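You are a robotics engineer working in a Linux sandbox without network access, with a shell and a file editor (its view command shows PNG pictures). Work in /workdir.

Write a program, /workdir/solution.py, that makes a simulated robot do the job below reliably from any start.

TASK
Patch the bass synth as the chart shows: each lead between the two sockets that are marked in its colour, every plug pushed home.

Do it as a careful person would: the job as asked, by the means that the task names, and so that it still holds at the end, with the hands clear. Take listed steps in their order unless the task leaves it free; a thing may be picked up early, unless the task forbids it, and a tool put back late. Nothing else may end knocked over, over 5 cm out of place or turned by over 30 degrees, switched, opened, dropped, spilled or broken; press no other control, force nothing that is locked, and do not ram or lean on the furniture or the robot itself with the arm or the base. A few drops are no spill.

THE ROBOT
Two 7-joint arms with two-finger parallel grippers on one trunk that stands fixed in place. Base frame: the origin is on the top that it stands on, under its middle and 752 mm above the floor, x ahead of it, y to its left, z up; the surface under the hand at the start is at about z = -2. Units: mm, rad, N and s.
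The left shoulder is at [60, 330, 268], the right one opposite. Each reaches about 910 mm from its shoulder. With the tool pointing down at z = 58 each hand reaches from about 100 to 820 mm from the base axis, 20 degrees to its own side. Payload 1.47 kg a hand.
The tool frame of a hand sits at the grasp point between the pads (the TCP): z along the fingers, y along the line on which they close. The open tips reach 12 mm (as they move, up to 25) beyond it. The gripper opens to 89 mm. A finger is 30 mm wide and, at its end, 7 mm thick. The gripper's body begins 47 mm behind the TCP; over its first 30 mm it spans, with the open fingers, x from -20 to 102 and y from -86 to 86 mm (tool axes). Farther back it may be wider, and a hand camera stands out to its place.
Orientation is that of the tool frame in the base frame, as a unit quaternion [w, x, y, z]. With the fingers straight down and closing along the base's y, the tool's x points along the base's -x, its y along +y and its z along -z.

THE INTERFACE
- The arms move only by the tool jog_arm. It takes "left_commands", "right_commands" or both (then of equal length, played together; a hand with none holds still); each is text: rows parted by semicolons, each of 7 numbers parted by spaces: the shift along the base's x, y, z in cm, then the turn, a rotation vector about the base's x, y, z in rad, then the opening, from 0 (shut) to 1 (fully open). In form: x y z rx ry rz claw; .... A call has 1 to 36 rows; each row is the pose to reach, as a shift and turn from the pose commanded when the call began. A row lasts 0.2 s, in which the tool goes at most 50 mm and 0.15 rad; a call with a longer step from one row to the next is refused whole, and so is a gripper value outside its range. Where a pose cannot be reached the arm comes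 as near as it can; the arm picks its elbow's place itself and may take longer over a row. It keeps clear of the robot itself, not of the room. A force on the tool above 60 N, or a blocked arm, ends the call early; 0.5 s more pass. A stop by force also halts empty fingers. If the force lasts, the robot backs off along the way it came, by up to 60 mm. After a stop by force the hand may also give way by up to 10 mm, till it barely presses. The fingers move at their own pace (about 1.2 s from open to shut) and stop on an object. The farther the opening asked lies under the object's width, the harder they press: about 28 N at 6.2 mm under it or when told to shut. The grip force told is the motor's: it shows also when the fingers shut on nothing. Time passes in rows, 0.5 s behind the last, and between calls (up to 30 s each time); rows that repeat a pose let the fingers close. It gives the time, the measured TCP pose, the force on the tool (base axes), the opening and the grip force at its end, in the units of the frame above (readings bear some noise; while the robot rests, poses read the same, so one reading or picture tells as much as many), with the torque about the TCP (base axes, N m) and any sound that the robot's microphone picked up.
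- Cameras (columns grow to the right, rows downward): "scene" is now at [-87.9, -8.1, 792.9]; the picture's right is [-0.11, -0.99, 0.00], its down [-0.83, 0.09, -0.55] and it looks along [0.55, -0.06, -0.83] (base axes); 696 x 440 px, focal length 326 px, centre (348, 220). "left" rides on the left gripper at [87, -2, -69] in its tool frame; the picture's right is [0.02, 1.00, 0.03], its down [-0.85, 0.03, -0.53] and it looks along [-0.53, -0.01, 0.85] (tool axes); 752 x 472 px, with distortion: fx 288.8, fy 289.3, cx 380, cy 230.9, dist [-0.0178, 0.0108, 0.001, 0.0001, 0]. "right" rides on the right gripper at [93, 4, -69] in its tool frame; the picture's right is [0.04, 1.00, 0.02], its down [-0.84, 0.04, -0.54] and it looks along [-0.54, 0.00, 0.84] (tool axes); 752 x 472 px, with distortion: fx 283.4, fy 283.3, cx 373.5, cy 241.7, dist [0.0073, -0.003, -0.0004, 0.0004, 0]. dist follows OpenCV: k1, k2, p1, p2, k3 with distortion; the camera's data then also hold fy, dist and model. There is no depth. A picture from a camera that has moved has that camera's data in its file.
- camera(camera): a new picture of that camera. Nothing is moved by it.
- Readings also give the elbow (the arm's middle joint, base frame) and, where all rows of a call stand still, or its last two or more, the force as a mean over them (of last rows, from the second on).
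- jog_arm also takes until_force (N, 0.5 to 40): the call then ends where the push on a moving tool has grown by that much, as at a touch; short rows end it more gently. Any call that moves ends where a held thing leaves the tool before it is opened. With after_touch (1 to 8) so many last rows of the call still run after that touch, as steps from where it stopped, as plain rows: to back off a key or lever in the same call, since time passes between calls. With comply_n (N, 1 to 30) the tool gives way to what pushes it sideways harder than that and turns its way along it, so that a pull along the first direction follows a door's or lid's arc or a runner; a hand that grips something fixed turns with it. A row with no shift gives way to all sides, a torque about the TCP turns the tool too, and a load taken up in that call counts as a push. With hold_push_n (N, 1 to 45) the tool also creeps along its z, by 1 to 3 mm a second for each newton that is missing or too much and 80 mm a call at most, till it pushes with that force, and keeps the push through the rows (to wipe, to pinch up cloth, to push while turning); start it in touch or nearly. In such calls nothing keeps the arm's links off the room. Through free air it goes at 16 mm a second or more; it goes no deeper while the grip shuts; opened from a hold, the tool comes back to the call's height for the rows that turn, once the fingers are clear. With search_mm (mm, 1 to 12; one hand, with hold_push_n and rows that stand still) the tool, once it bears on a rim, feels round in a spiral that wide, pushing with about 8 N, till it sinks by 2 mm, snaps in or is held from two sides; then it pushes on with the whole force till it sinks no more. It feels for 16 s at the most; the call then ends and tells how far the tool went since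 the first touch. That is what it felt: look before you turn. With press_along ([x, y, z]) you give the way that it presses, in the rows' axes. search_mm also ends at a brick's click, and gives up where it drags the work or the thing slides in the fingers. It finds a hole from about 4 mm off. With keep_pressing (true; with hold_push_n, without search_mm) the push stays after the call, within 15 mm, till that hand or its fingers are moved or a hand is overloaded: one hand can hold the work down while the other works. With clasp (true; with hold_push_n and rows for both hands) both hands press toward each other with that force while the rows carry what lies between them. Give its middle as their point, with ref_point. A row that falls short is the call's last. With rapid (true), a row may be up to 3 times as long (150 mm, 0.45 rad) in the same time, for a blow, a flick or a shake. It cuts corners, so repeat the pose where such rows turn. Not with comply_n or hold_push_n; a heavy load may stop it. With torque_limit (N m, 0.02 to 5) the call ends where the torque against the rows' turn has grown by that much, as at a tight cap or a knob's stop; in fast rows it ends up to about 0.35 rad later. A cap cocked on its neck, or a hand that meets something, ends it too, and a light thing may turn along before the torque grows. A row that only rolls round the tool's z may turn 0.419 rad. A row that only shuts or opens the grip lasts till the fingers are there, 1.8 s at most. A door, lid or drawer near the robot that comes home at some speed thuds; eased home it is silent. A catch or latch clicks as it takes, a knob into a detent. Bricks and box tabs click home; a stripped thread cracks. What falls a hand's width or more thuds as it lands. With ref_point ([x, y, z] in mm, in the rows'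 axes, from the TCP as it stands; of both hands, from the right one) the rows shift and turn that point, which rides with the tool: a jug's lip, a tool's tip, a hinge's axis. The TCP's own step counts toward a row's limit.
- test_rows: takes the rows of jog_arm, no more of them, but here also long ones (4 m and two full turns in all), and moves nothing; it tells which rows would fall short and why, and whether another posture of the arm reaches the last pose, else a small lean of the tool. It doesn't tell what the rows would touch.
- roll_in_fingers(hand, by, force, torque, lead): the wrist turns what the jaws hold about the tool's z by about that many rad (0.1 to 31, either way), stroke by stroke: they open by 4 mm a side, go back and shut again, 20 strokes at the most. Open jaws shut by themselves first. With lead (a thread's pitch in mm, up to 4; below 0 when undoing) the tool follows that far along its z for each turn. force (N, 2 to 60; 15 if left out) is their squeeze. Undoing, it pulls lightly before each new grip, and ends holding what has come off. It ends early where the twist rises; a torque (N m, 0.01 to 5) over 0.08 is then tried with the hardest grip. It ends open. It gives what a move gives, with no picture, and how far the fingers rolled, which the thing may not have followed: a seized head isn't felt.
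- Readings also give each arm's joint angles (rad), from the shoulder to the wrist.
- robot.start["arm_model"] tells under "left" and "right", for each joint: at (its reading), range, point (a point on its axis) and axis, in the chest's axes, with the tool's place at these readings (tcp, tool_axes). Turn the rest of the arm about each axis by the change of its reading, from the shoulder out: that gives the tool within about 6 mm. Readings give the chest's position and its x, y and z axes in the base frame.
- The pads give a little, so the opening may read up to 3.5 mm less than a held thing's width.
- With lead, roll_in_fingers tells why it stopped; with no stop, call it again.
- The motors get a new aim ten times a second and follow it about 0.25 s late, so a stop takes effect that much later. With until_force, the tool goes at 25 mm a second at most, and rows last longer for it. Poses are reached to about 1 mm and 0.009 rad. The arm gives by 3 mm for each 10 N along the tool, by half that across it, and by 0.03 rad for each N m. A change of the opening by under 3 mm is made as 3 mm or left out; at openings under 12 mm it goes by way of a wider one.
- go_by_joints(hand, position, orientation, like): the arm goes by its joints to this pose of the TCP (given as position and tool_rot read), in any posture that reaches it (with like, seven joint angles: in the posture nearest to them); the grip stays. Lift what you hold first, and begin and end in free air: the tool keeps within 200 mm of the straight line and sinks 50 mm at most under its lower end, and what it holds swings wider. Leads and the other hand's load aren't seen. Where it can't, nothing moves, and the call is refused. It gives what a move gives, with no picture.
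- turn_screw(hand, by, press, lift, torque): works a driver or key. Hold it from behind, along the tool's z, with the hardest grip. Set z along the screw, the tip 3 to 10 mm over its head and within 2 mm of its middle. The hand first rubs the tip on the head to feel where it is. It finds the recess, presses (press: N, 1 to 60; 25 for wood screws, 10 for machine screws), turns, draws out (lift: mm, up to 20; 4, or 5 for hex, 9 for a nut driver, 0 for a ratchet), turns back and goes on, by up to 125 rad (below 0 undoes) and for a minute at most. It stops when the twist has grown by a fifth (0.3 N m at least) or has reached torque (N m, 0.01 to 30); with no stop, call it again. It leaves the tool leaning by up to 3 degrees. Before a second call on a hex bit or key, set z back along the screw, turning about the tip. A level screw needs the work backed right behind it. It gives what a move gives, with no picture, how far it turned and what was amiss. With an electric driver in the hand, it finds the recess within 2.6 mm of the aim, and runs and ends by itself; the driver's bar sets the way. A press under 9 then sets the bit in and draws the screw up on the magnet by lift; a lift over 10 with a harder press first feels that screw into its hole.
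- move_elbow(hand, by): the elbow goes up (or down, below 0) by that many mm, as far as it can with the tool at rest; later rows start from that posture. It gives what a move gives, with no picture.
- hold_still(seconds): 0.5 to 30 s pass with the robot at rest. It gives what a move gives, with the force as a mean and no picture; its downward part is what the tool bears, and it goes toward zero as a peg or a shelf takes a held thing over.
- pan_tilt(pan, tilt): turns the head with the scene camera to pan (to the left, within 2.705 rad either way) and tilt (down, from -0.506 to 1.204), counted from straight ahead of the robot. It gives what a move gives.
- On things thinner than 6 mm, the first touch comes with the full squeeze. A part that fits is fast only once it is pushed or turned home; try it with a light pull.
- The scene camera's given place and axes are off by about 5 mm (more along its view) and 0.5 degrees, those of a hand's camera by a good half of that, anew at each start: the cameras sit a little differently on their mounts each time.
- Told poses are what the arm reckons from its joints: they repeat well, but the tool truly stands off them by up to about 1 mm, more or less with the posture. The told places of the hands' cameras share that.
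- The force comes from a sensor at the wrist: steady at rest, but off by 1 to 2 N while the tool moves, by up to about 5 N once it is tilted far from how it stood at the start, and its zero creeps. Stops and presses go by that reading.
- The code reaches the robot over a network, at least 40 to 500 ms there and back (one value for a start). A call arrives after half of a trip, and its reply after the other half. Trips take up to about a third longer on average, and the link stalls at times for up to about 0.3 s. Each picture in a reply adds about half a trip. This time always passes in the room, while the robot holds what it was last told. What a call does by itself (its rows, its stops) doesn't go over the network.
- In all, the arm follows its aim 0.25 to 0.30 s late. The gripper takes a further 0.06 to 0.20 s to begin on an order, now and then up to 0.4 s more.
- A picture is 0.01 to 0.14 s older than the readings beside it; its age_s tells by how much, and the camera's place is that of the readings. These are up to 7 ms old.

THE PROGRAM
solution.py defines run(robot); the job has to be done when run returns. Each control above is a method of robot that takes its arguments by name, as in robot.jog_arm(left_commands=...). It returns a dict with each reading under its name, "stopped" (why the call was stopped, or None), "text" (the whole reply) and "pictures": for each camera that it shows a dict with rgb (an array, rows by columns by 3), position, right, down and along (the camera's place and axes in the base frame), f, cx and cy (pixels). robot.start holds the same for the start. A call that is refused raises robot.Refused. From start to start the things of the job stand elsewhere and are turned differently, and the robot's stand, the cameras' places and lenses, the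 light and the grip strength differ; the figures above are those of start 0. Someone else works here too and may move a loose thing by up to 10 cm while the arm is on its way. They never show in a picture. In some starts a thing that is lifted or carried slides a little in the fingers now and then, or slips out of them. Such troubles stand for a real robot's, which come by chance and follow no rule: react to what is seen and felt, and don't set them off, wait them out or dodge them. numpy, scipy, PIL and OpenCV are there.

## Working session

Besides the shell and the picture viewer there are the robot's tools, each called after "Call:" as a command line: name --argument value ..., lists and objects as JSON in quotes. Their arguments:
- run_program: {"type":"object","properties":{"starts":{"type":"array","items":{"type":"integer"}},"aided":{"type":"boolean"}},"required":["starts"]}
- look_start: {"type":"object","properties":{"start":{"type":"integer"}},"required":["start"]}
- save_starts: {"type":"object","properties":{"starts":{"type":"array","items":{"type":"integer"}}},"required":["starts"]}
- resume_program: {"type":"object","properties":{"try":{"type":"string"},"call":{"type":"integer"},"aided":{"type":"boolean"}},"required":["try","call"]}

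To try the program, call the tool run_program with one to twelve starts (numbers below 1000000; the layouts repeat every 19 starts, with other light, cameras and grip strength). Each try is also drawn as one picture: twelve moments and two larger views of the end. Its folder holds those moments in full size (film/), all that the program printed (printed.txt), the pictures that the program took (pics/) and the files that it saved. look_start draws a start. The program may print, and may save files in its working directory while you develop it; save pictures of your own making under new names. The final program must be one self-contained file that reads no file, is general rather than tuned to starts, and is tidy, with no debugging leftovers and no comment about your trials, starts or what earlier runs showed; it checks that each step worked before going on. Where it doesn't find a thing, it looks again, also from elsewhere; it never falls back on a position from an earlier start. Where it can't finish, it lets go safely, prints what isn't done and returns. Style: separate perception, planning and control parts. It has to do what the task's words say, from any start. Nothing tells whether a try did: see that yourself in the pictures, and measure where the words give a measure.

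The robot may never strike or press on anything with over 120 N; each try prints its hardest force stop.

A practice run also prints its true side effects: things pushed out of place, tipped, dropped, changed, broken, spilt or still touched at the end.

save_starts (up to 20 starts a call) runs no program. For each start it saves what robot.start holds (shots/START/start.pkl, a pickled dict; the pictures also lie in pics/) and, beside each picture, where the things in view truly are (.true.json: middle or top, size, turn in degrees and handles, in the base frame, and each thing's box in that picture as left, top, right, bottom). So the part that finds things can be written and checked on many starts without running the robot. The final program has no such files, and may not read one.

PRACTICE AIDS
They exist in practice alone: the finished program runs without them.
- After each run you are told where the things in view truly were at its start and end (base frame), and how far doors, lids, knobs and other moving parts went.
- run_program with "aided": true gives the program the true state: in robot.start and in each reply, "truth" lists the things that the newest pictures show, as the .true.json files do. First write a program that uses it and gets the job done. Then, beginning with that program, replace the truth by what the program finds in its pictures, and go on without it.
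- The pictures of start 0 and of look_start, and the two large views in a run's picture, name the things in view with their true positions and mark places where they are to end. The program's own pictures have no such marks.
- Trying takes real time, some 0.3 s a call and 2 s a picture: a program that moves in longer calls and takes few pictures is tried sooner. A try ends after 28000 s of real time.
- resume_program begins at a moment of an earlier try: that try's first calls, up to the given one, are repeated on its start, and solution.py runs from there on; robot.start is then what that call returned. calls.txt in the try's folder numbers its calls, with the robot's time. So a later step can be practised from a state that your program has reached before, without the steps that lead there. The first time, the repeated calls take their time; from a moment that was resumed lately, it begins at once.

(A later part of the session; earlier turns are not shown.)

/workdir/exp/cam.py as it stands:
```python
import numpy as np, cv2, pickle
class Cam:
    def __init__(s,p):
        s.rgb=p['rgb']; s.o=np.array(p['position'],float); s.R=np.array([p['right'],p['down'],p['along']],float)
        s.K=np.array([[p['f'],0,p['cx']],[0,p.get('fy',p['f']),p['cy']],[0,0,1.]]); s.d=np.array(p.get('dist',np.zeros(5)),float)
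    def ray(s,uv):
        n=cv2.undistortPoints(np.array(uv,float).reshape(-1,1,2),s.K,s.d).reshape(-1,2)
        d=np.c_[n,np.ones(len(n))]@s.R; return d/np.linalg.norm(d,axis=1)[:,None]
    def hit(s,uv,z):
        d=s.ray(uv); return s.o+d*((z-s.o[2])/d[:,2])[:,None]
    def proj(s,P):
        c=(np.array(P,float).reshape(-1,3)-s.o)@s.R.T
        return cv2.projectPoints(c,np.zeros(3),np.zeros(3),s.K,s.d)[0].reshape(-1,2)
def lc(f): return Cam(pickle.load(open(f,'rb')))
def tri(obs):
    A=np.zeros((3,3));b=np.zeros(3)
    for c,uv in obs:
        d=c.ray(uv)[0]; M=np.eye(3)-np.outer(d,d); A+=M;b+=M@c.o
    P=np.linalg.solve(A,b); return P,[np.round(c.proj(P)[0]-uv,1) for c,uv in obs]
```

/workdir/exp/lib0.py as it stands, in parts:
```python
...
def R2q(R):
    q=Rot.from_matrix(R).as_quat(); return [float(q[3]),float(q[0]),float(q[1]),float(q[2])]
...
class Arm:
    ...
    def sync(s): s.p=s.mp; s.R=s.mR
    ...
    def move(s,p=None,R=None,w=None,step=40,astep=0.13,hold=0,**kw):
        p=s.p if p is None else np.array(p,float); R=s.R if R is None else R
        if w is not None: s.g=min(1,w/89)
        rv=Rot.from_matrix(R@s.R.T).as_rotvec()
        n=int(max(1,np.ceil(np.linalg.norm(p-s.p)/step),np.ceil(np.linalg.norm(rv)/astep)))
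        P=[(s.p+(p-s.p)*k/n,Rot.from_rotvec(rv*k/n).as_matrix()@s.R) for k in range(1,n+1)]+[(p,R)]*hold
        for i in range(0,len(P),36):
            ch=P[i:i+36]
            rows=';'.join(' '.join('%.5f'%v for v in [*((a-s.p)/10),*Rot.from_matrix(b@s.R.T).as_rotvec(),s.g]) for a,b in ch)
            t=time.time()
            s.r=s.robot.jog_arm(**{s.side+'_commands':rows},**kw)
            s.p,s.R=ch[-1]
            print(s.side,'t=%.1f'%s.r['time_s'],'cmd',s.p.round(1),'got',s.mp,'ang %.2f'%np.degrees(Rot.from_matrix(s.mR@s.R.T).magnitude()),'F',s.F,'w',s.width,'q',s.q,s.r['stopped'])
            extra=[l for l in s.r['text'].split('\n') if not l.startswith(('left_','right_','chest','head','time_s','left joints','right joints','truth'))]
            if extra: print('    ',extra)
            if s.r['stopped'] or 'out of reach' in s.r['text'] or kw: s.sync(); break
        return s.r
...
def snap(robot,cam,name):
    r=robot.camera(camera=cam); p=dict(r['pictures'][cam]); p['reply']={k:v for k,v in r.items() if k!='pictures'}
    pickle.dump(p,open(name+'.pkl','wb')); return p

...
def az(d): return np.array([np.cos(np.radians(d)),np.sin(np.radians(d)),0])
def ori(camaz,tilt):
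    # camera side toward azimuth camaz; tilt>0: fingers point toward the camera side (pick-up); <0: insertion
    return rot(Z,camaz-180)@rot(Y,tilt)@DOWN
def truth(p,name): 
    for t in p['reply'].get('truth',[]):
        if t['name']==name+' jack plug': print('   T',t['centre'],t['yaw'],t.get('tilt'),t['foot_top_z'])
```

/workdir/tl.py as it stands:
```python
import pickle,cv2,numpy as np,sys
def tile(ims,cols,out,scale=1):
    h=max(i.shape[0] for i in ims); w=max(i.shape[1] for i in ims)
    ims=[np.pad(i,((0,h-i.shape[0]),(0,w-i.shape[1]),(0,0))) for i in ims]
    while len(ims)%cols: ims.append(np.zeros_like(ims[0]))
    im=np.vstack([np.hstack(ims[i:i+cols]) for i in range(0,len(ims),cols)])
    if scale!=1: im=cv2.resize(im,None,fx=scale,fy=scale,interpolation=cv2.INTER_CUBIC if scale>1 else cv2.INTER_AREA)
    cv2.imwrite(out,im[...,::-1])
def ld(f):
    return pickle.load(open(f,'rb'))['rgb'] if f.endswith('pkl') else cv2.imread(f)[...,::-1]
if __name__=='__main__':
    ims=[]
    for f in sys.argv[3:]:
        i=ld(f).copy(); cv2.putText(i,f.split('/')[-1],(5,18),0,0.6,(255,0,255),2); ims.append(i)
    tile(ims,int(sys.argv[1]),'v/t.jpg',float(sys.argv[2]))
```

```bash
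cd /workdir; d=runs/005_start0; head -4 $d/printed.txt; python3 tl.py 2 1 $d/{i1,o1,o3,i4}.pkl; python3 -c "
import sys; sys.path.insert(0,'exp')
from cam import *
c=lc('runs/004_start0/i0.pkl'); print(c.o,c.proj([[559.6,15.3,57],[559.6,15.3,59],[559.6,15.3,67]]), c.hit([386.5,206],57))
im=cv2.resize(c.rgb[160:280,310:490],None,fx=5,fy=5,interpolation=cv2.INTER_CUBIC); cv2.imwrite('v/u.jpg',im[...,::-1])
"
```

```text
right t=28.9 cmd [ 560. -130.  130.] got [ 558.9 -161.8  140.2] ang 54.24 F [-0.1 -0.1 -0.1] w 88.7 q [ 1.08  1.06 -1.46  1.85  1.55  1.91  3.06] None
     ['right hand out of reach, approached as far as the arm can: row 18 (row 18: joint 7 at its end (1 is at the shoulder); short by 3.0 mm and 0.07 rad)']
left t=29.9 cmd [543.1  25.1 119.2] got [543.3  25.9 119.8] ang 0.11 F [0.1 0.7 1.4] w 13.6 q [ 0.15  0.29  0.35  2.25 -0.61  0.11 -2.62] None
left t=31.2 cmd [543.1  25.1 116.2] got [543.2  25.9 119.7] ang 0.22 F [-1.5  1.8  5.9] w 13.6 q [ 0.16  0.29  0.34  2.25 -0.61  0.1  -2.62] None
[447.3  79.8 143.1] [[386.92163576 200.75047498]
 [386.82662548 203.89763732]
 [386.43450997 216.88069623]] [[564.05488022  12.59580556  57.        ]]
```

View /workdir/v/t.jpg

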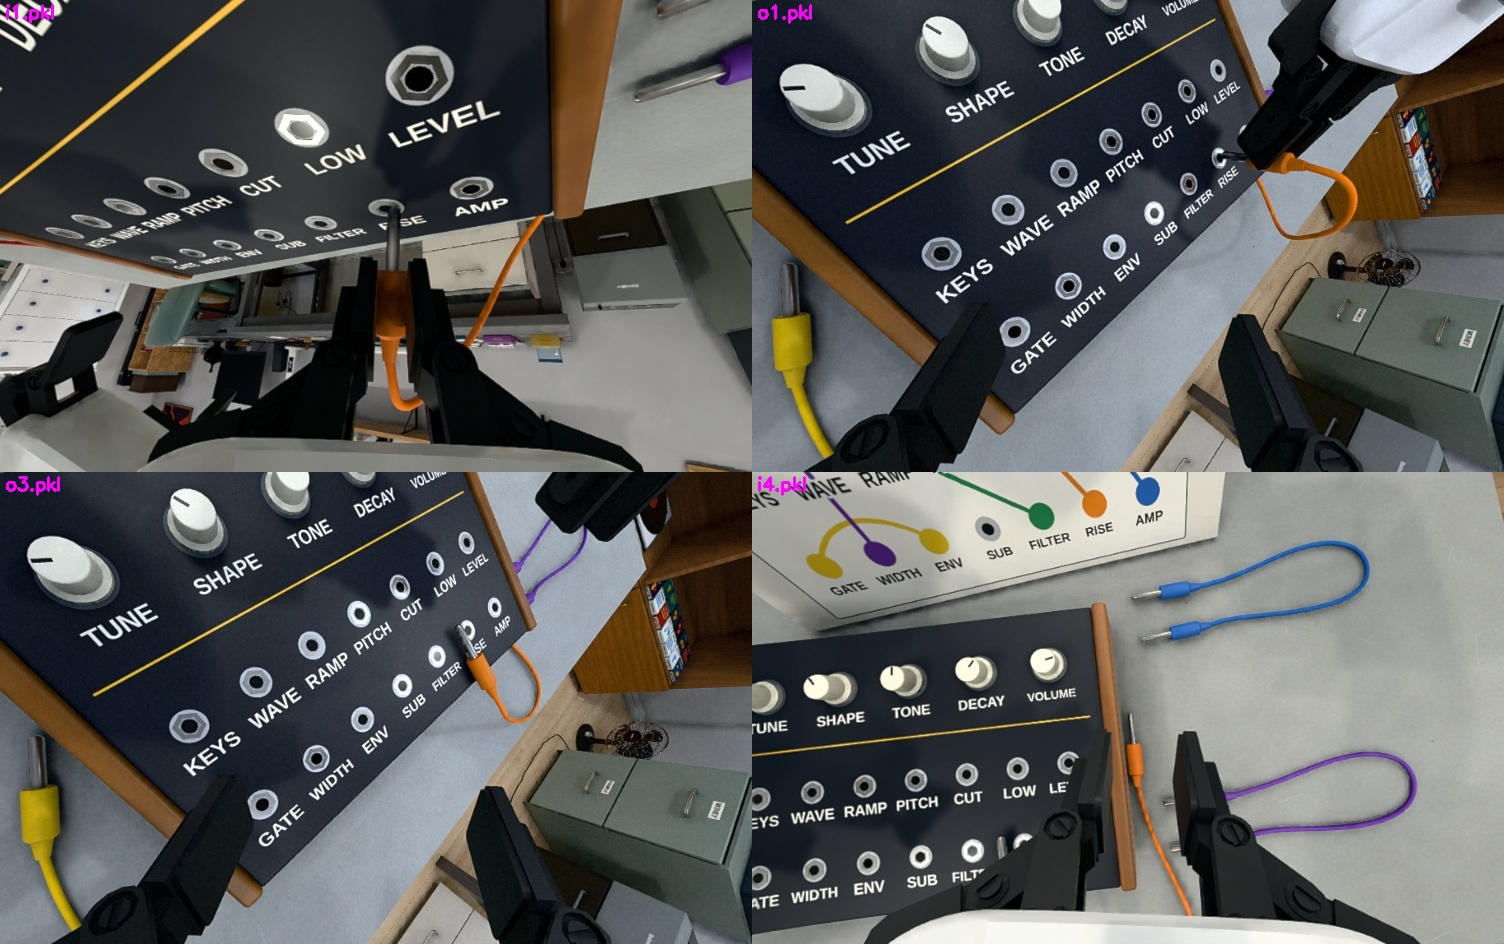

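View /workdir/v/u.jpg

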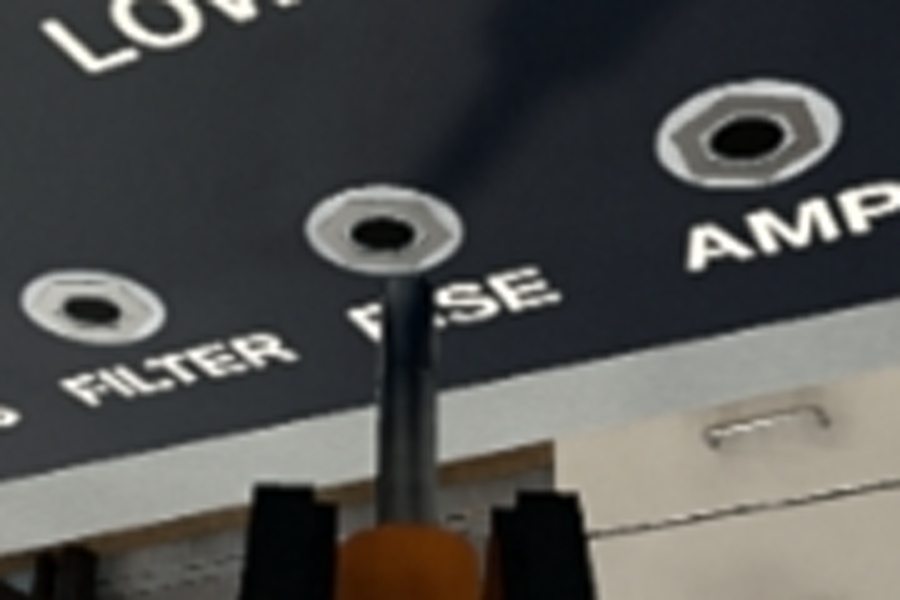

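```bash
cd /workdir; cat > exp/e3.py <<'E'
def run(robot):
    L=Arm(robot,'left'); A=Arm(robot,'right')
    r=robot.go_by_joints(hand='right',position=[560,-130,140],orientation=R2q(ori(110,45))); A.r=r; A.sync(); print(A.q)
    L.move(L.p-Z*12,step=2,until_force=3)
    L.move(hold=2,hold_push_n=10,search_mm=5,press_along=[0,0,-1])
    truth(snap(robot,'left','i1'),'orange'); snap(robot,'right','o1')
    for i in range(12):
        L.move(L.p-Z*1,hold=2)
        if L.F[2]>32: break
    truth(snap(robot,'left','i2'),'orange'); snap(robot,'right','o2')
    L.move(hold=6,hold_push_n=1,press_along=[0,0,-1])
    for i in range(3):
        L.move(L.p+Z*1,hold=2)
    L.move(w=28)
    L.move(L.p-L.R[:,2]*60+Z*20); truth(snap(robot,'left','i3'),'orange');snap(robot,'right','o3')
    L.move([560,100,200],ori(170,20),w=89); truth(snap(robot,'left','i4'),'orange')
E
cat exp/lib0.py exp/e3.py > solution.py
```

```text
(no output)
```

Call:
resume_program --try "runs/004_start0" --call 16 --aided true

```text
start 0: the program ran to its end; ended at 68 s after 29 calls; force stops 0; side effects: none; picture: runs/006_start0/film.png
truly, at the start (base frame, mm): red patch lead middle [561.0, -459.0, 4.0]; red jack plug middle [467.0, -547.0, 5.0], turned -56.0 degrees; red jack plug middle [444.0, -513.0, 5.0], turned -56.0 degrees; yellow patch lead middle [577.0, -353.0, 3.0]; yellow jack plug middle [455.0, -305.0, 5.0], turned -126.0 degrees; yellow jack plug middle [480.0, -271.0, 5.0], turned -128.0 degrees; green patch lead middle [522.0, -392.0, 2.0]; green jack plug middle [396.0, -422.0, 5.0], turned -88.0 degrees; green jack plug middle [394.0, -382.0, 5.0], turned -87.0 degrees; blue patch lead middle [364.0, 285.0, 1.0]; blue jack plug middle [399.0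, 161.0, 5.0], turned 4.0 degrees; blue jack plug middle [357.0, 158.0, 5.0], turned 2.0 degrees; orange patch lead middle [444.0, 286.0, 1.0]; orange jack plug middle [473.0, 160.0, 5.0], turned 1.0 degrees; orange jack plug middle [431.0, 159.0, 5.0], turned -1.0 degrees; purple patch lead middle [578.0, 285.0, 1.0]
truly, at the end (base frame, mm): red patch lead middle [561.0, -459.0, 4.0]; red jack plug middle [467.0, -547.0, 5.0], turned -56.0 degrees; red jack plug middle [444.0, -513.0, 5.0], turned -56.0 degrees; yellow patch lead middle [577.0, -353.0, 3.0]; yellow jack plug middle [455.0, -305.0, 5.0], turned -126.0 degrees; yellow jack plug middle [480.0, -271.0, 5.0], turned -128.0 degrees; green patch lead middle [522.0, -392.0, 2.0]; green jack plug middle [396.0, -422.0, 5.0], turned -88.0 degrees; green jack plug middle [394.0, -382.0, 5.0], turned -87.0 degrees; blue patch lead middle [364.0, 285.0, 1.0]; blue jack plug middle [399.0, 161.0, 5.0], turned 4.0 degrees; blue jack plug middle [357.0, 158.0, 5.0], turned 2.0 degrees; orange patch lead middle [603.0, 66.0, 57.0]; orange jack plug middle [560.0, 12.0, 76.0], turned -74.0 degrees; orange jack plug middle [459.0, 121.0, 5.0], turned -110.0 degrees; purple patch lead middle [578.0, 285.0, 1.0]
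  2.26 -0.76 -0.02 -2.46] None
left t=43.7 cmd [541.9  23.   96. ] got [541.8  22.9 100.9] ang 0.25 F [-3.7  2.4  9.4] w 13.6 q [ 0.32  0.33  0.14  2.26 -0.77 -0.02 -2.46] None
left t=45.1 cmd [541.9  23.   95. ] got [541.8  22.9 100.6] ang 0.36 F [-4.1  2.8 10.4] w 13.6 q [ 0.33  0.34  0.13  2.26 -0.77 -0.03 -2.46] None
left t=46.4 cmd [541.9  23.   94. ] got [541.9  22.8 100.5] ang 0.36 F [-4.4  3.  10.9] w 13.6 q [ 0.33  0.34  0.13  2.26 -0.77 -0.03 -2.45] None
left t=47.9 cmd [541.9  23.   93. ] got [542.1  22.8 100.4] ang 0.36 F [-4.5  3.3 11.7] w 13.6 q [ 0.34  0.34  0.12  2.26 -0.78 -0.03 -2.45] None
left t=49.2 cmd [541.9  23.   92. ] got [542.5  22.4 100. ] ang 0.53 F [-4.7  3.3 13. ] w 13.6 q [ 0.34  0.34  0.12  2.26 -0.78 -0.04 -2.44] None
left t=50.7 cmd [541.9  23.   91. ] got [542.5  22.5  99.9] ang 0.74 F [-4.3  2.6 14.2] w 13.6 q [ 0.35  0.34  0.1   2.26 -0.79 -0.04 -2.44] None
left t=52.0 cmd [541.9  23.   90. ] got [542.3  22.3  99.4] ang 0.85 F [-4.6  2.8 15.3] w 13.6 q [ 0.36  0.34  0.09  2.26 -0.79 -0.05 -2.43] None
left t=53.5 cmd [541.9  23.   89. ] got [542.4  22.2  99.3] ang 0.85 F [-4.8  3.  15.9] w 13.6 q [ 0.36  0.34  0.09  2.26 -0.79 -0.05 -2.43] None
   T [560.0, 12.0, 76.0] -74.0 1 [41.0, 111.0]
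   T [459.0, 121.0, 5.0] -110.0 90 [-2.0, 12.0]
left t=56.4 cmd [541.9  23.   89. ] got [542.7  22.1  99.5] ang 0.43 F [ 2.  -2.1  0.7] w 13.6 q [ 0.33  0.34  0.13  2.26 -0.78 -0.03 -2.45] None
left t=57.9 cmd [542.7  22.1 100.5] got [542.7  22.2  99.5] ang 0.11 F [ 2.6 -2.7 -1. ] w 13.6 q [ 0.32  0.34  0.14  2.26 -0.77 -0.03 -2.46] None
left t=59.3 cmd [542.7  22.1 101.5] got [542.7  22.2  99.5] ang 0.11 F [ 3.4 -3.3 -2.5] w 13.6 q [ 0.31  0.34  0.14  2.26 -0.77 -0.03 -2.46] None
left t=60.7 cmd [542.7  22.1 102.5] got [542.6  22.3  99.6] ang 0.26 F [ 3.9 -3.7 -4. ] w 13.6 q [ 0.31  0.34  0.15  2.26 -0.77 -0.02 -2.46] None
left t=62.5 cmd [542.7  22.1 102.5] got [542.5  22.4  99.5] ang 0.24 F [-0.1 -0.2  0.2] w 27.5 q [ 0.31  0.34  0.15  2.26 -0.77 -0.03 -2.46] None
left t=63.9 cmd [515.2  39.5 172.9] got [513.8  40.9 171.8] ang 0.50 F [0.  0.  0.2] w 27.5 q [-0.18  0.07  0.72  2.41 -0.25  0.12 -2.91] None
   T [560.0, 12.0, 76.0] -74.0 1 [41.0, 111.0]
   T [459.0, 121.0, 5.0] -110.0 90 [-2.0, 12.0]
left t=67.1 cmd [560. 100. 200.] got [558.3 100.5 199.4] ang 0.40 F [ 0.1 -0.1  0.1] w 88.4 q [ 0.02  0.68  0.59  1.25 -0.23  1.65 -2.74] None
   T [560.0, 12.0, 76.0] -74.0 1 [41.0, 111.0]
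   T [459.0, 121.0, 5.0] -110.0 90 [-2.0, 12.0]
```

```bash
cd /workdir; d=runs/006_start0; sed 's/ q \[[^]]*\]//' $d/printed.txt | head -12; python3 tl.py 2 1 $d/{i2,o2,o3,i4}.pkl
```

```text
[-0.89  1.02  1.28  1.83 -0.21  1.02 -1.57]
left t=30.0 cmd [543.1  25.1 115.2] got [543.5  25.3 119.8] ang 0.16 F [ 0.3 -0.7  1. ] w 13.6 stopped in row 6 (left hand): the force on the tool changed by as much as was asked; the commanded pose now lies on the row's line, as far along as the tool got
     ["stopped in row 6 (left hand): the force on the tool changed by as much as was asked; the commanded pose now lies on the row's line, as far along as the tool got"]
left t=35.8 cmd [543.5  25.3 119.8] got [541.9  23.  101. ] ang 2.48 F [-0.2 -1.1  0.9] w 13.6 stopped in row 3 (left hand): it sank and bears again, or is held from two sides; the commanded pose is now the measured one
     ['the left tool went since the first touch: [-1.5, -2.0, -18.4]', 'stopped in row 3 (left hand): it sank and bears again, or is held from two sides; the commanded pose is now the measured one']
   T [559.0, 12.0, 77.0] -74.0 2 [42.0, 112.0]
   T [459.0, 121.0, 5.0] -110.0 90 [-2.0, 12.0]
left t=38.0 cmd [541.9  23.  100. ] got [541.9  22.9 101. ] ang 0.16 F [-0.5  0.   2.8] w 13.6 None
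left t=39.4 cmd [541.9  23.   99. ] got [541.9  22.9 101. ] ang 0.11 F [-1.2  0.6  4.4] w 13.6 None
left t=40.9 cmd [541.9  23.   98. ] got [541.8  22.9 101. ] ang 0.14 F [-2.   1.2  6.2] w 13.6 None
left t=42.3 cmd [541.9  23.   97. ] got [541.8  22.9 100.9] ang 0.14 F [-2.8  1.8  7.8] w 13.6 None
left t=43.7 cmd [541.9  23.   96. ] got [541.8  22.9 100.9] ang 0.25 F [-3.7  2.4  9.4] w 13.6 None
```

View /workdir/v/t.jpg

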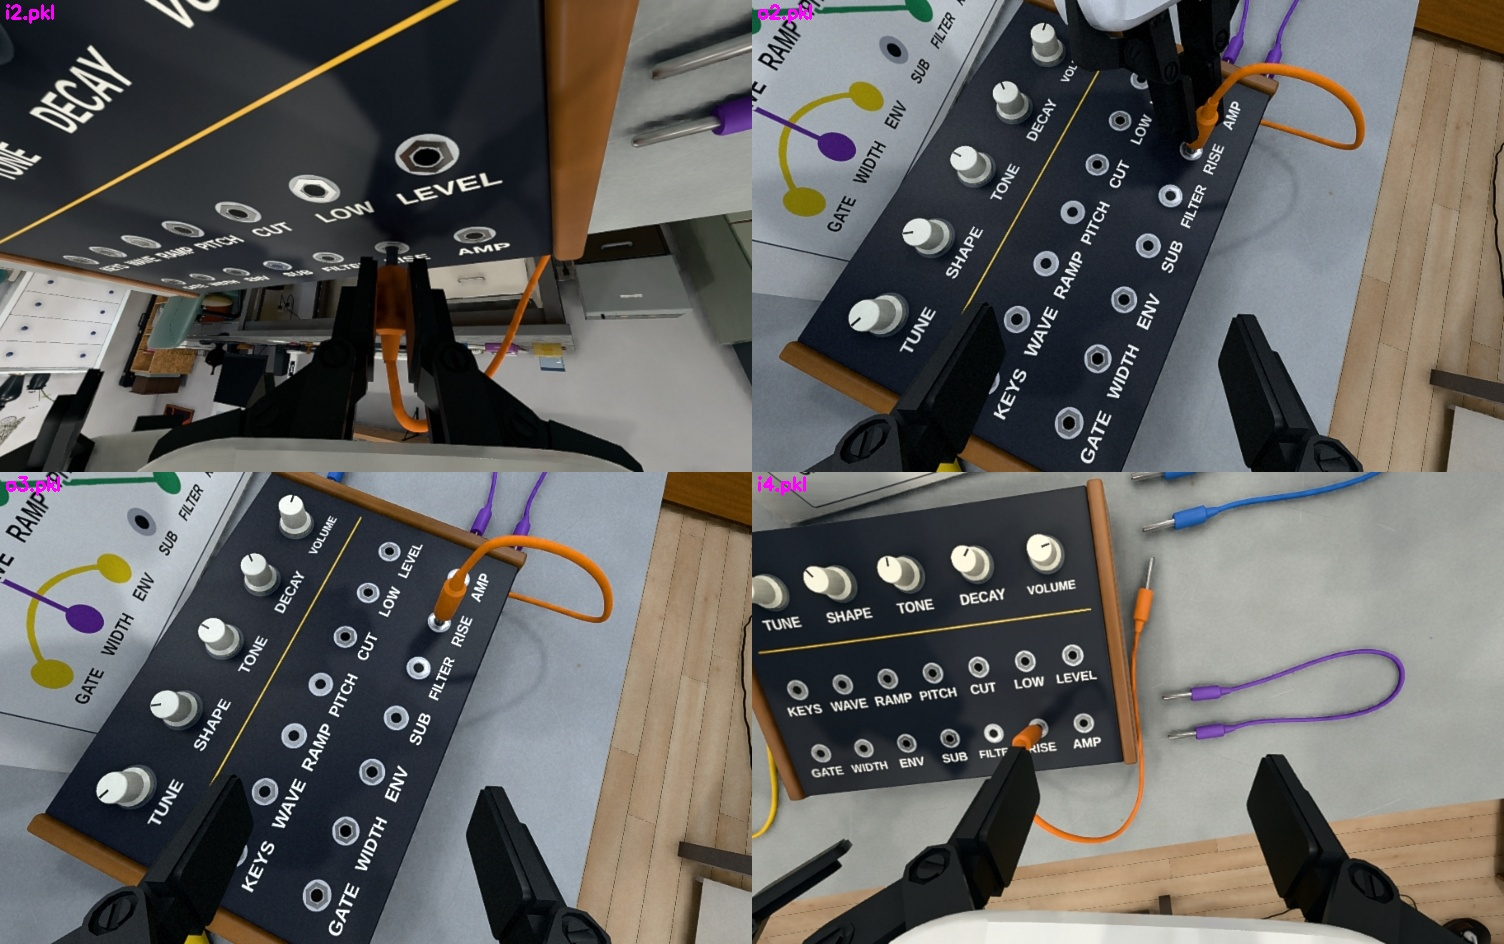

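```bash
cd /workdir; sed -i "s/,'q',s.q,s.r\['stopped'\])/,'M',s.r[s.side+'_moment'])/" exp/lib0.py; cat > exp/e3.py <<'E'
def run(robot):
    L=Arm(robot,'left'); A=Arm(robot,'right')
    r=robot.go_by_joints(hand='right',position=[560,-130,140],orientation=R2q(ori(110,45))); A.r=r; A.sync(); print(A.q)
    L.move(L.p-Z*12,step=2,until_force=3)
    L.move(hold=2,hold_push_n=10,search_mm=5,press_along=[0,0,-1])
    for f in [14,18,22,26,30,35,40]:
        L.move(hold=8,hold_push_n=f,press_along=[0,0,-1]); print({k:v for k,v in L.r.items() if not k.startswith(('left','right','chest','head','text','truth'))})
        if f in(22,30): truth(snap(robot,'left','i1'),'orange')
    truth(snap(robot,'left','i2'),'orange'); snap(robot,'right','o2')
    L.move(hold=6,hold_push_n=1,press_along=[0,0,-1])
    L.move(w=28)
    L.move(L.p-L.R[:,2]*60+Z*20); truth(snap(robot,'left','i3'),'orange');snap(robot,'right','o3')
E
cat exp/lib0.py exp/e3.py > solution.py
```

```text
(no output)
```

Call:
resume_program --try "runs/004_start0" --call 16 --aided true

```text
start 0: the program ran to its end; ended at 62 s after 19 calls; force stops 0; side effects: none; picture: runs/007_start0/film.png
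truly, at the start (base frame, mm): red patch lead middle [561.0, -459.0, 4.0]; red jack plug middle [467.0, -547.0, 5.0], turned -56.0 degrees; red jack plug middle [444.0, -513.0, 5.0], turned -56.0 degrees; yellow patch lead middle [577.0, -353.0, 3.0]; yellow jack plug middle [455.0, -305.0, 5.0], turned -126.0 degrees; yellow jack plug middle [480.0, -271.0, 5.0], turned -128.0 degrees; green patch lead middle [522.0, -392.0, 2.0]; green jack plug middle [396.0, -422.0, 5.0], turned -88.0 degrees; green jack plug middle [394.0, -382.0, 5.0], turned -87.0 degrees; blue patch lead middle [364.0, 285.0, 1.0]; blue jack plug middle [399.0, 161.0, 5.0], turned 4.0 degrees; blue jack plug middle [357.0, 158.0, 5.0], turned 2.0 degrees; orange patch lead middle [444.0, 286.0, 1.0]; orange jack plug middle [473.0, 160.0, 5.0], turned 1.0 degrees; orange jack plug middle [431.0, 159.0, 5.0], turned -1.0 degrees; purple patch lead middle [578.0, 285.0, 1.0]
truly, at the end (base frame, mm): red patch lead middle [561.0, -459.0, 4.0]; red jack plug middle [467.0, -547.0, 5.0], turned -56.0 degrees; red jack plug middle [444.0, -513.0, 5.0], turned -56.0 degrees; yellow patch lead middle [577.0, -353.0, 3.0]; yellow jack plug middle [455.0, -305.0, 5.0], turned -126.0 degrees; yellow jack plug middle [480.0, -271.0, 5.0], turned -128.0 degrees; green patch lead middle [522.0, -392.0, 2.0]; green jack plug middle [396.0, -422.0, 5.0], turned -88.0 degrees; green jack plug middle [394.0, -382.0, 5.0], turned -87.0 degrees; blue patch lead middle [364.0, 285.0, 1.0]; blue jack plug middle [399.0, 161.0, 5.0], turned 4.0 degrees; blue jack plug middle [357.0, 158.0, 5.0], turned 2.0 degrees; orange patch lead middle [603.0, 66.0, 56.0]; orange jack plug middle [560.0, 12.0, 75.0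], turned -74.0 degrees; orange jack plug middle [459.0, 121.0, 5.0], turned -110.0 degrees; purple patch lead middle [578.0, 285.0, 1.0]
md [543.1  25.1 115.2] got [543.5  25.3 119.8] ang 0.16 F [ 0.3 -0.7  1. ] w 13.6 M [-0.04, -0.04, 0.02]
     ["stopped in row 6 (left hand): the force on the tool changed by as much as was asked; the commanded pose now lies on the row's line, as far along as the tool got"]
left t=35.8 cmd [543.5  25.3 119.8] got [541.9  23.  101. ] ang 2.48 F [-0.2 -1.1  0.9] w 13.6 M [0.01, 0.02, 0.03]
     ['the left tool went since the first touch: [-1.5, -2.0, -18.4]', 'stopped in row 3 (left hand): it sank and bears again, or is held from two sides; the commanded pose is now the measured one']
left t=38.4 cmd [541.9  23.  101. ] got [542.2  22.6  99.8] ang 0.63 F [-4.3  3.2 14. ] w 13.6 M [0.04, 0.0, 0.05]
{'stopped': None, 'time_s': 38.4, 'pictures': {}}
left t=41.0 cmd [542.2  22.6  99.8] got [542.8  22.   99. ] ang 0.38 F [-5.9  2.7 16.7] w 13.6 M [-0.04, -0.09, 0.01]
{'stopped': None, 'time_s': 41.0, 'pictures': {}}
left t=43.6 cmd [542.8  22.   99. ] got [543.1  21.8  98.5] ang 0.49 F [-6.9  4.1 20.6] w 13.6 M [-0.2, -0.23, 0.06]
{'stopped': None, 'time_s': 43.6, 'pictures': {}}
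   T [560.0, 12.0, 75.0] -74.0 1 [40.0, 110.0]
   T [459.0, 121.0, 5.0] -110.0 90 [-2.0, 12.0]
left t=46.7 cmd [543.1  21.8  98.5] got [543.   21.7  98.1] ang 0.25 F [-9.9  5.4 25.1] w 13.6 M [-0.06, -0.29, 0.04]
{'stopped': None, 'time_s': 46.7, 'pictures': {}}
left t=49.2 cmd [543.   21.7  98.1] got [543.   21.7  98. ] ang 0.31 F [-12.4   7.6  29.3] w 13.6 M [-0.05, -0.35, 0.02]
{'stopped': None, 'time_s': 49.2, 'pictures': {}}
   T [560.0, 12.0, 75.0] -74.0 2 [40.0, 110.0]
   T [459.0, 121.0, 5.0] -110.0 90 [-2.0, 12.0]
left t=52.3 cmd [543.   21.7  98. ] got [543.   21.6  97.7] ang 0.36 F [-15.9   9.6  35.9] w 13.6 M [-0.15, -0.4, 0.07]
{'stopped': None, 'time_s': 52.3, 'pictures': {}}
left t=54.9 cmd [543.   21.6  97.7] got [543.1  21.6  97.2] ang 0.40 F [-18.7  11.9  39.7] w 13.6 M [-0.21, -0.51, 0.03]
{'stopped': None, 'time_s': 54.9, 'pictures': {}}
   T [560.0, 11.0, 75.0] -74.0 2 [40.0, 110.0]
   T [459.0, 121.0, 5.0] -110.0 90 [-2.0, 12.0]
left t=58.0 cmd [543.1  21.6  97.2] got [543.5  21.4  97.9] ang 2.09 F [ 2.5 -2.9  1.1] w 13.6 M [-0.11, -0.23, 0.0]
left t=60.0 cmd [543.5  21.4  97.9] got [543.5  21.5  97.7] ang 0.00 F [ 0.  -0.1  0.3] w 27.5 M [0.02, 0.02, 0.02]
left t=61.3 cmd [515.8  38.8 168.2] got [513.6  40.4 166.4] ang 0.78 F [ 0.  -0.1  0.1] w 27.5 M [-0.01, 0.02, 0.02]
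   T [560.0, 12.0, 75.0] -74.0 1 [40.0, 110.0]
   T [459.0, 121.0, 5.0] -110.0 90 [-2.0, 12.0]
```

```bash
cd /workdir; d=runs/007_start0; head -16 $d/printed.txt; python3 tl.py 2 1 $d/{i2,o2,i3,o3}.pkl
```

```text
[-0.89  1.02  1.28  1.83 -0.21  1.02 -1.57]
left t=30.0 cmd [543.1  25.1 115.2] got [543.5  25.3 119.8] ang 0.16 F [ 0.3 -0.7  1. ] w 13.6 M [-0.04, -0.04, 0.02]
     ["stopped in row 6 (left hand): the force on the tool changed by as much as was asked; the commanded pose now lies on the row's line, as far along as the tool got"]
left t=35.8 cmd [543.5  25.3 119.8] got [541.9  23.  101. ] ang 2.48 F [-0.2 -1.1  0.9] w 13.6 M [0.01, 0.02, 0.03]
     ['the left tool went since the first touch: [-1.5, -2.0, -18.4]', 'stopped in row 3 (left hand): it sank and bears again, or is held from two sides; the commanded pose is now the measured one']
left t=38.4 cmd [541.9  23.  101. ] got [542.2  22.6  99.8] ang 0.63 F [-4.3  3.2 14. ] w 13.6 M [0.04, 0.0, 0.05]
{'stopped': None, 'time_s': 38.4, 'pictures': {}}
left t=41.0 cmd [542.2  22.6  99.8] got [542.8  22.   99. ] ang 0.38 F [-5.9  2.7 16.7] w 13.6 M [-0.04, -0.09, 0.01]
{'stopped': None, 'time_s': 41.0, 'pictures': {}}
left t=43.6 cmd [542.8  22.   99. ] got [543.1  21.8  98.5] ang 0.49 F [-6.9  4.1 20.6] w 13.6 M [-0.2, -0.23, 0.06]
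{'stopped': None, 'time_s': 43.6, 'pictures': {}}
   T [560.0, 12.0, 75.0] -74.0 1 [40.0, 110.0]
   T [459.0, 121.0, 5.0] -110.0 90 [-2.0, 12.0]
left t=46.7 cmd [543.1  21.8  98.5] got [543.   21.7  98.1] ang 0.25 F [-9.9  5.4 25.1] w 13.6 M [-0.06, -0.29, 0.04]
{'stopped': None, 'time_s': 46.7, 'pictures': {}}
left t=49.2 cmd [543.   21.7  98.1] got [543.   21.7  98. ] ang 0.31 F [-12.4   7.6  29.3] w 13.6 M [-0.05, -0.35, 0.02]
```

View /workdir/v/t.jpg

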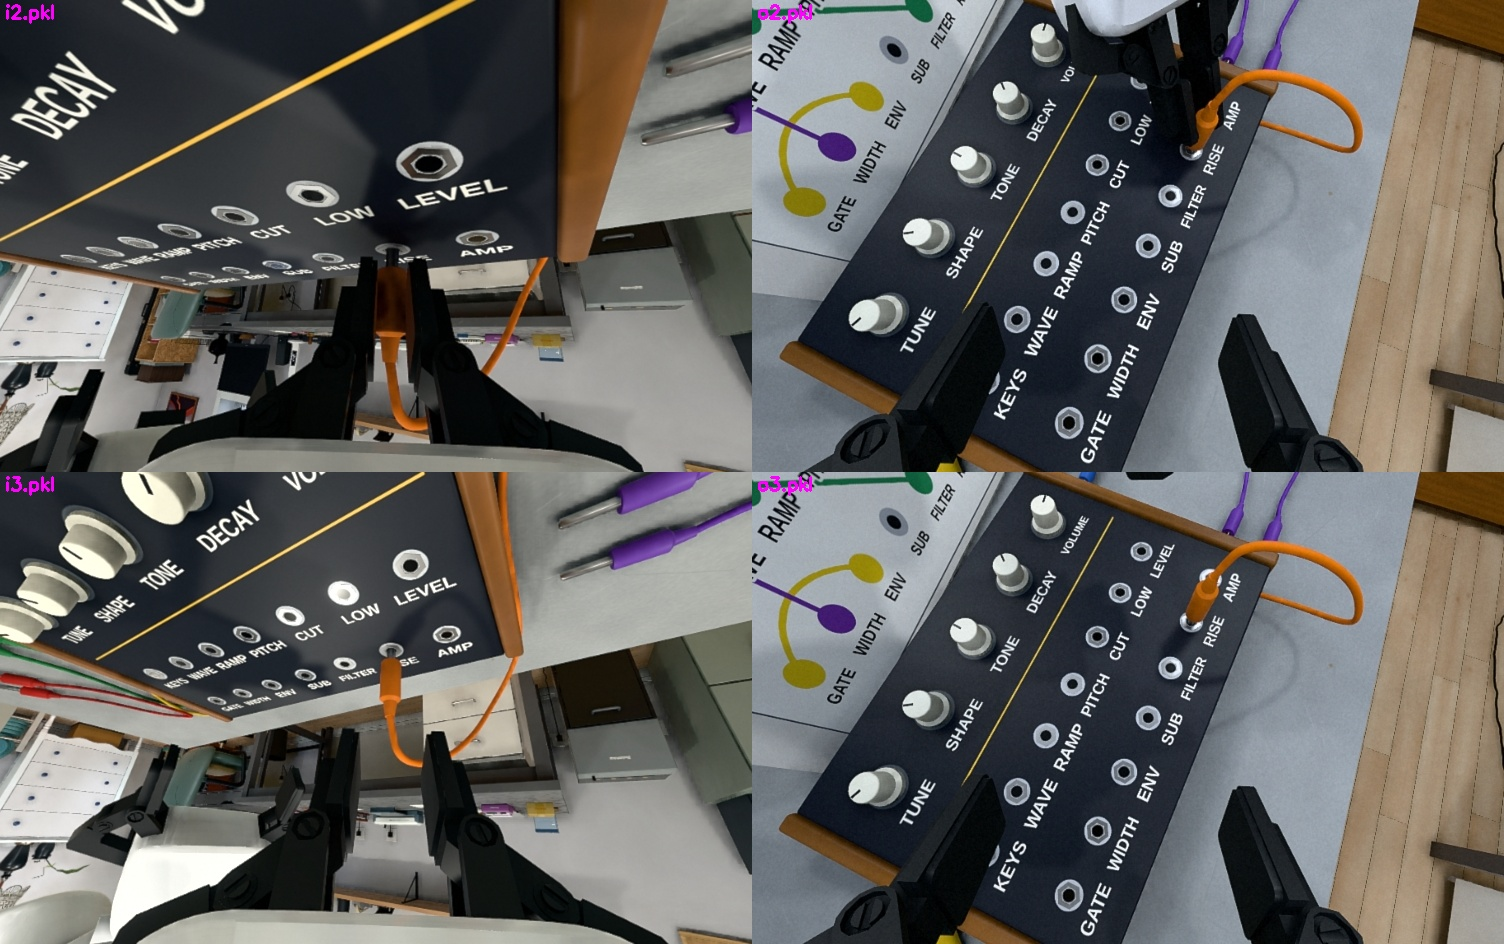

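```bash
cd /workdir; cat runs/007_start0/calls.txt | sed -n 15,21p; cat > exp/e3.py <<'E'
def run(robot):
    L=Arm(robot,'left'); A=Arm(robot,'right')
    r=robot.go_by_joints(hand='right',position=[560,-130,140],orientation=R2q(ori(110,45))); A.r=r; A.sync(); print(A.q)
    L.move(L.p-Z*12,step=2,until_force=3)
    L.move(hold=2,hold_push_n=10,search_mm=5,press_along=[0,0,-1])
    for i in range(16):
        L.move(L.p-Z*2.5+np.r_[L.F[:2]*0.25,0]+az(150)*0.3,hold=2)
        if L.F[2]>35: break
    truth(snap(robot,'left','i2'),'orange'); snap(robot,'right','o2')
    L.move(hold=6,hold_push_n=1,press_along=[0,0,-1])
    L.move(w=28)
    L.move(L.p-L.R[:,2]*60+Z*20); truth(snap(robot,'left','i3'),'orange');snap(robot,'right','o3')
E
cat exp/lib0.py exp/e3.py > solution.py
```

```text
15 20.4 s jog_arm
16 23.6 s jog_arm
17 27.9 s go_by_joints
18 30.0 s jog_arm
19 35.8 s jog_arm
20 38.4 s jog_arm
21 41.0 s jog_arm
```

Call:
resume_program --try "runs/004_start0" --call 16 --aided true

```text
start 0: the program ran to its end; ended at 66 s after 26 calls; force stops 0; side effects: none; picture: runs/008_start0/film.png
truly, at the start (base frame, mm): red patch lead middle [561.0, -459.0, 4.0]; red jack plug middle [467.0, -547.0, 5.0], turned -56.0 degrees; red jack plug middle [444.0, -513.0, 5.0], turned -56.0 degrees; yellow patch lead middle [577.0, -353.0, 3.0]; yellow jack plug middle [455.0, -305.0, 5.0], turned -126.0 degrees; yellow jack plug middle [480.0, -271.0, 5.0], turned -128.0 degrees; green patch lead middle [522.0, -392.0, 2.0]; green jack plug middle [396.0, -422.0, 5.0], turned -88.0 degrees; green jack plug middle [394.0, -382.0, 5.0], turned -87.0 degrees; blue patch lead middle [364.0, 285.0, 1.0]; blue jack plug middle [399.0, 161.0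, 5.0], turned 4.0 degrees; blue jack plug middle [357.0, 158.0, 5.0], turned 2.0 degrees; orange patch lead middle [444.0, 286.0, 1.0]; orange jack plug middle [473.0, 160.0, 5.0], turned 1.0 degrees; orange jack plug middle [431.0, 159.0, 5.0], turned -1.0 degrees; purple patch lead middle [578.0, 285.0, 1.0]
truly, at the end (base frame, mm): red patch lead middle [561.0, -459.0, 4.0]; red jack plug middle [467.0, -547.0, 5.0], turned -56.0 degrees; red jack plug middle [444.0, -513.0, 5.0], turned -56.0 degrees; yellow patch lead middle [577.0, -353.0, 3.0]; yellow jack plug middle [455.0, -305.0, 5.0], turned -126.0 degrees; yellow jack plug middle [480.0, -271.0, 5.0], turned -128.0 degrees; green patch lead middle [522.0, -392.0, 2.0]; green jack plug middle [396.0, -422.0, 5.0], turned -88.0 degrees; green jack plug middle [394.0, -382.0, 5.0], turned -87.0 degrees; blue patch lead middle [364.0, 285.0, 1.0]; blue jack plug middle [399.0, 161.0, 5.0], turned 4.0 degrees; blue jack plug middle [357.0, 158.0, 5.0], turned 2.0 degrees; orange patch lead middle [602.0, 69.0, 52.0]; orange jack plug middle [555.0, 15.0, 65.0], turned -74.0 degrees; orange jack plug middle [459.0, 121.0, 5.0], turned -109.0 degrees; purple patch lead middle [578.0, 285.0, 1.0]
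 from two sides; the commanded pose is now the measured one']
left t=37.2 cmd [541.6  22.9  98.5] got [541.9  22.9 101. ] ang 0.11 F [-1.3  0.4  4.4] w 13.6 M [0.04, 0.09, 0.03]
left t=38.7 cmd [541.   23.1  96. ] got [541.8  22.9 100.9] ang 0.36 F [-1.8  1.3  8.1] w 13.6 M [0.07, 0.03, 0.04]
left t=40.1 cmd [540.3  23.6  93.5] got [541.7  22.9 100.8] ang 0.63 F [-1.3  1.5 10.2] w 13.6 M [0.04, 0.0, 0.05]
left t=41.5 cmd [539.7  24.1  91. ] got [541.6  22.9 100.1] ang 0.85 F [-2.7  1.4 13.4] w 13.6 M [-0.02, -0.07, 0.04]
left t=42.9 cmd [538.8  24.6  88.5] got [541.6  22.9 100. ] ang 1.01 F [-2.2  1.5 15.1] w 13.6 M [-0.02, -0.08, 0.04]
left t=44.3 cmd [538.   25.1  86. ] got [541.5  23.1  99.2] ang 1.42 F [-1.7  0.6 17. ] w 13.6 M [-0.11, -0.2, 0.04]
left t=45.7 cmd [537.3  25.4  83.5] got [541.5  23.   99.1] ang 1.60 F [-0.9  0.7 18.9] w 13.6 M [-0.11, -0.21, 0.04]
left t=47.1 cmd [536.8  25.8  81. ] got [541.7  22.7  96.2] ang 1.74 F [-0.3  0.2 18.6] w 13.6 M [-0.1, -0.26, 0.03]
left t=48.5 cmd [536.5  26.   78.5] got [541.7  22.7  95.5] ang 1.87 F [-0.1 -0.4 20.9] w 13.6 M [-0.13, -0.24, 0.03]
left t=50.0 cmd [536.2  26.   76. ] got [542.   22.7  92.2] ang 1.90 F [ 0.5 -1.2 18.5] w 13.6 M [-0.13, -0.32, 0.04]
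left t=51.4 cmd [536.   25.9  73.5] got [541.8  22.6  90. ] ang 1.90 F [ 0.8 -1.2 18.1] w 13.6 M [-0.14, -0.32, 0.02]
left t=52.8 cmd [536.   25.7  71. ] got [541.8  22.7  88.7] ang 1.87 F [-0.3 -0.3 21.7] w 13.6 M [-0.18, -0.32, 0.03]
     ['heard: snap']
left t=54.2 cmd [535.6  25.8  68.5] got [541.7  22.6  88.7] ang 1.95 F [-0.1  0.  25.7] w 13.6 M [0.23, -0.14, 0.1]
left t=55.6 cmd [535.4  25.9  66. ] got [541.7  22.5  88.6] ang 1.94 F [-1.8  1.4 31.2] w 13.6 M [0.09, -0.22, 0.03]
left t=57.0 cmd [534.7  26.4  63.5] got [541.6  22.5  88.6] ang 2.03 F [-1.8  2.5 32.9] w 13.6 M [-0.05, -0.37, -0.03]
left t=58.4 cmd [533.9  27.2  61. ] got [541.5  22.5  88.6] ang 2.29 F [-1.6  1.9 36.7] w 13.6 M [0.03, -0.34, -0.09]
   T [560.0, 12.0, 65.0] -74.0 1 [31.0, 100.0]
   T [459.0, 121.0, 5.0] -110.0 90 [-2.0, 12.0]
left t=61.4 cmd [533.9  27.2  61. ] got [537.7  25.8  89.2] ang 0.87 F [ 4.8 -3.4  2.2] w 13.6 M [-0.06, -0.25, 0.03]
left t=63.3 cmd [537.7  25.8  89.2] got [537.7  25.8  89.1] ang 0.00 F [-0.1  0.   0.2] w 27.5 M [0.0, 0.01, 0.01]
left t=64.7 cmd [509.8  43.3 159.4] got [505.6  44.8 155. ] ang 0.97 F [-0.2  0.   0.2] w 27.5 M [-0.01, 0.01, 0.02]
   T [555.0, 15.0, 65.0] -74.0 1 [30.0, 100.0]
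   T [459.0, 121.0, 5.0] -109.0 90 [-2.0, 12.0]
```

```bash
cd /workdir; cat > exp/e4.py <<'E'
def gj(A,p,R,**k):
    t=time.time(); A.r=A.robot.go_by_joints(hand=A.side,position=[float(v) for v in p],orientation=R2q(R),**k); A.sync(); print('gj',A.r['time_s'],A.mp,A.q,A.r['stopped'],time.time()-t)
def run(robot):
    L=Arm(robot,'left'); A=Arm(robot,'right')
    print(time.time())
    gj(L,[480,0,260],ori(180,0)); L.move(w=30)
    gj(A,[450,-170,280],ori(90,122)); snap(robot,'right','h0'); pickle.dump(L.r,open('h0r.pkl','wb'))
    gj(L,[450,40,260],ori(270,0)); snap(robot,'right','h1'); pickle.dump(L.r,open('h1r.pkl','wb'))
    gj(A,[480,-130,230],ori(90,102))
    c=np.array([473,160,5.]); a=az(-89)
    R=ori(-89,60)
    gj(L,[473,220,200],R)
    G=np.array([-10,0,21.])
    g=c+a*(5-17)
    L.move(g-R@G+Z*6)
    L.move(g-R@G-Z*6,step=1,until_force=3)
    L.move(L.p+Z*.7)
    L.move(w=0)
    L.move(L.p+Z*300,step=30); truth(snap(robot,'right','d0'),'orange')
    L.move(L.p+Z*130,step=20); truth(snap(robot,'right','d1'),'orange')
    L.move([400,270,L.p[2]],ori(200,30),step=20); truth(snap(robot,'right','d2'),'orange');truth(snap(robot,'right','d2'),'orange')
    L.move([480,260,340],ori(190,10),step=20); truth(snap(robot,'right','d3'),'orange')
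    L.move([560,180,220],ori(180,-10),step=20); truth(snap(robot,'right','d4'),'orange')
    S=np.array([560,12,60]); R=ori(180,-30)
    L.move(S+Z*(47+10)-R@G,R); truth(snap(robot,'right','d5'),'orange'); snap(robot,'scene','s1')
    print(time.time())
E
cat exp/lib0.py exp/e4.py > solution.py
```

```text
(no output)
```

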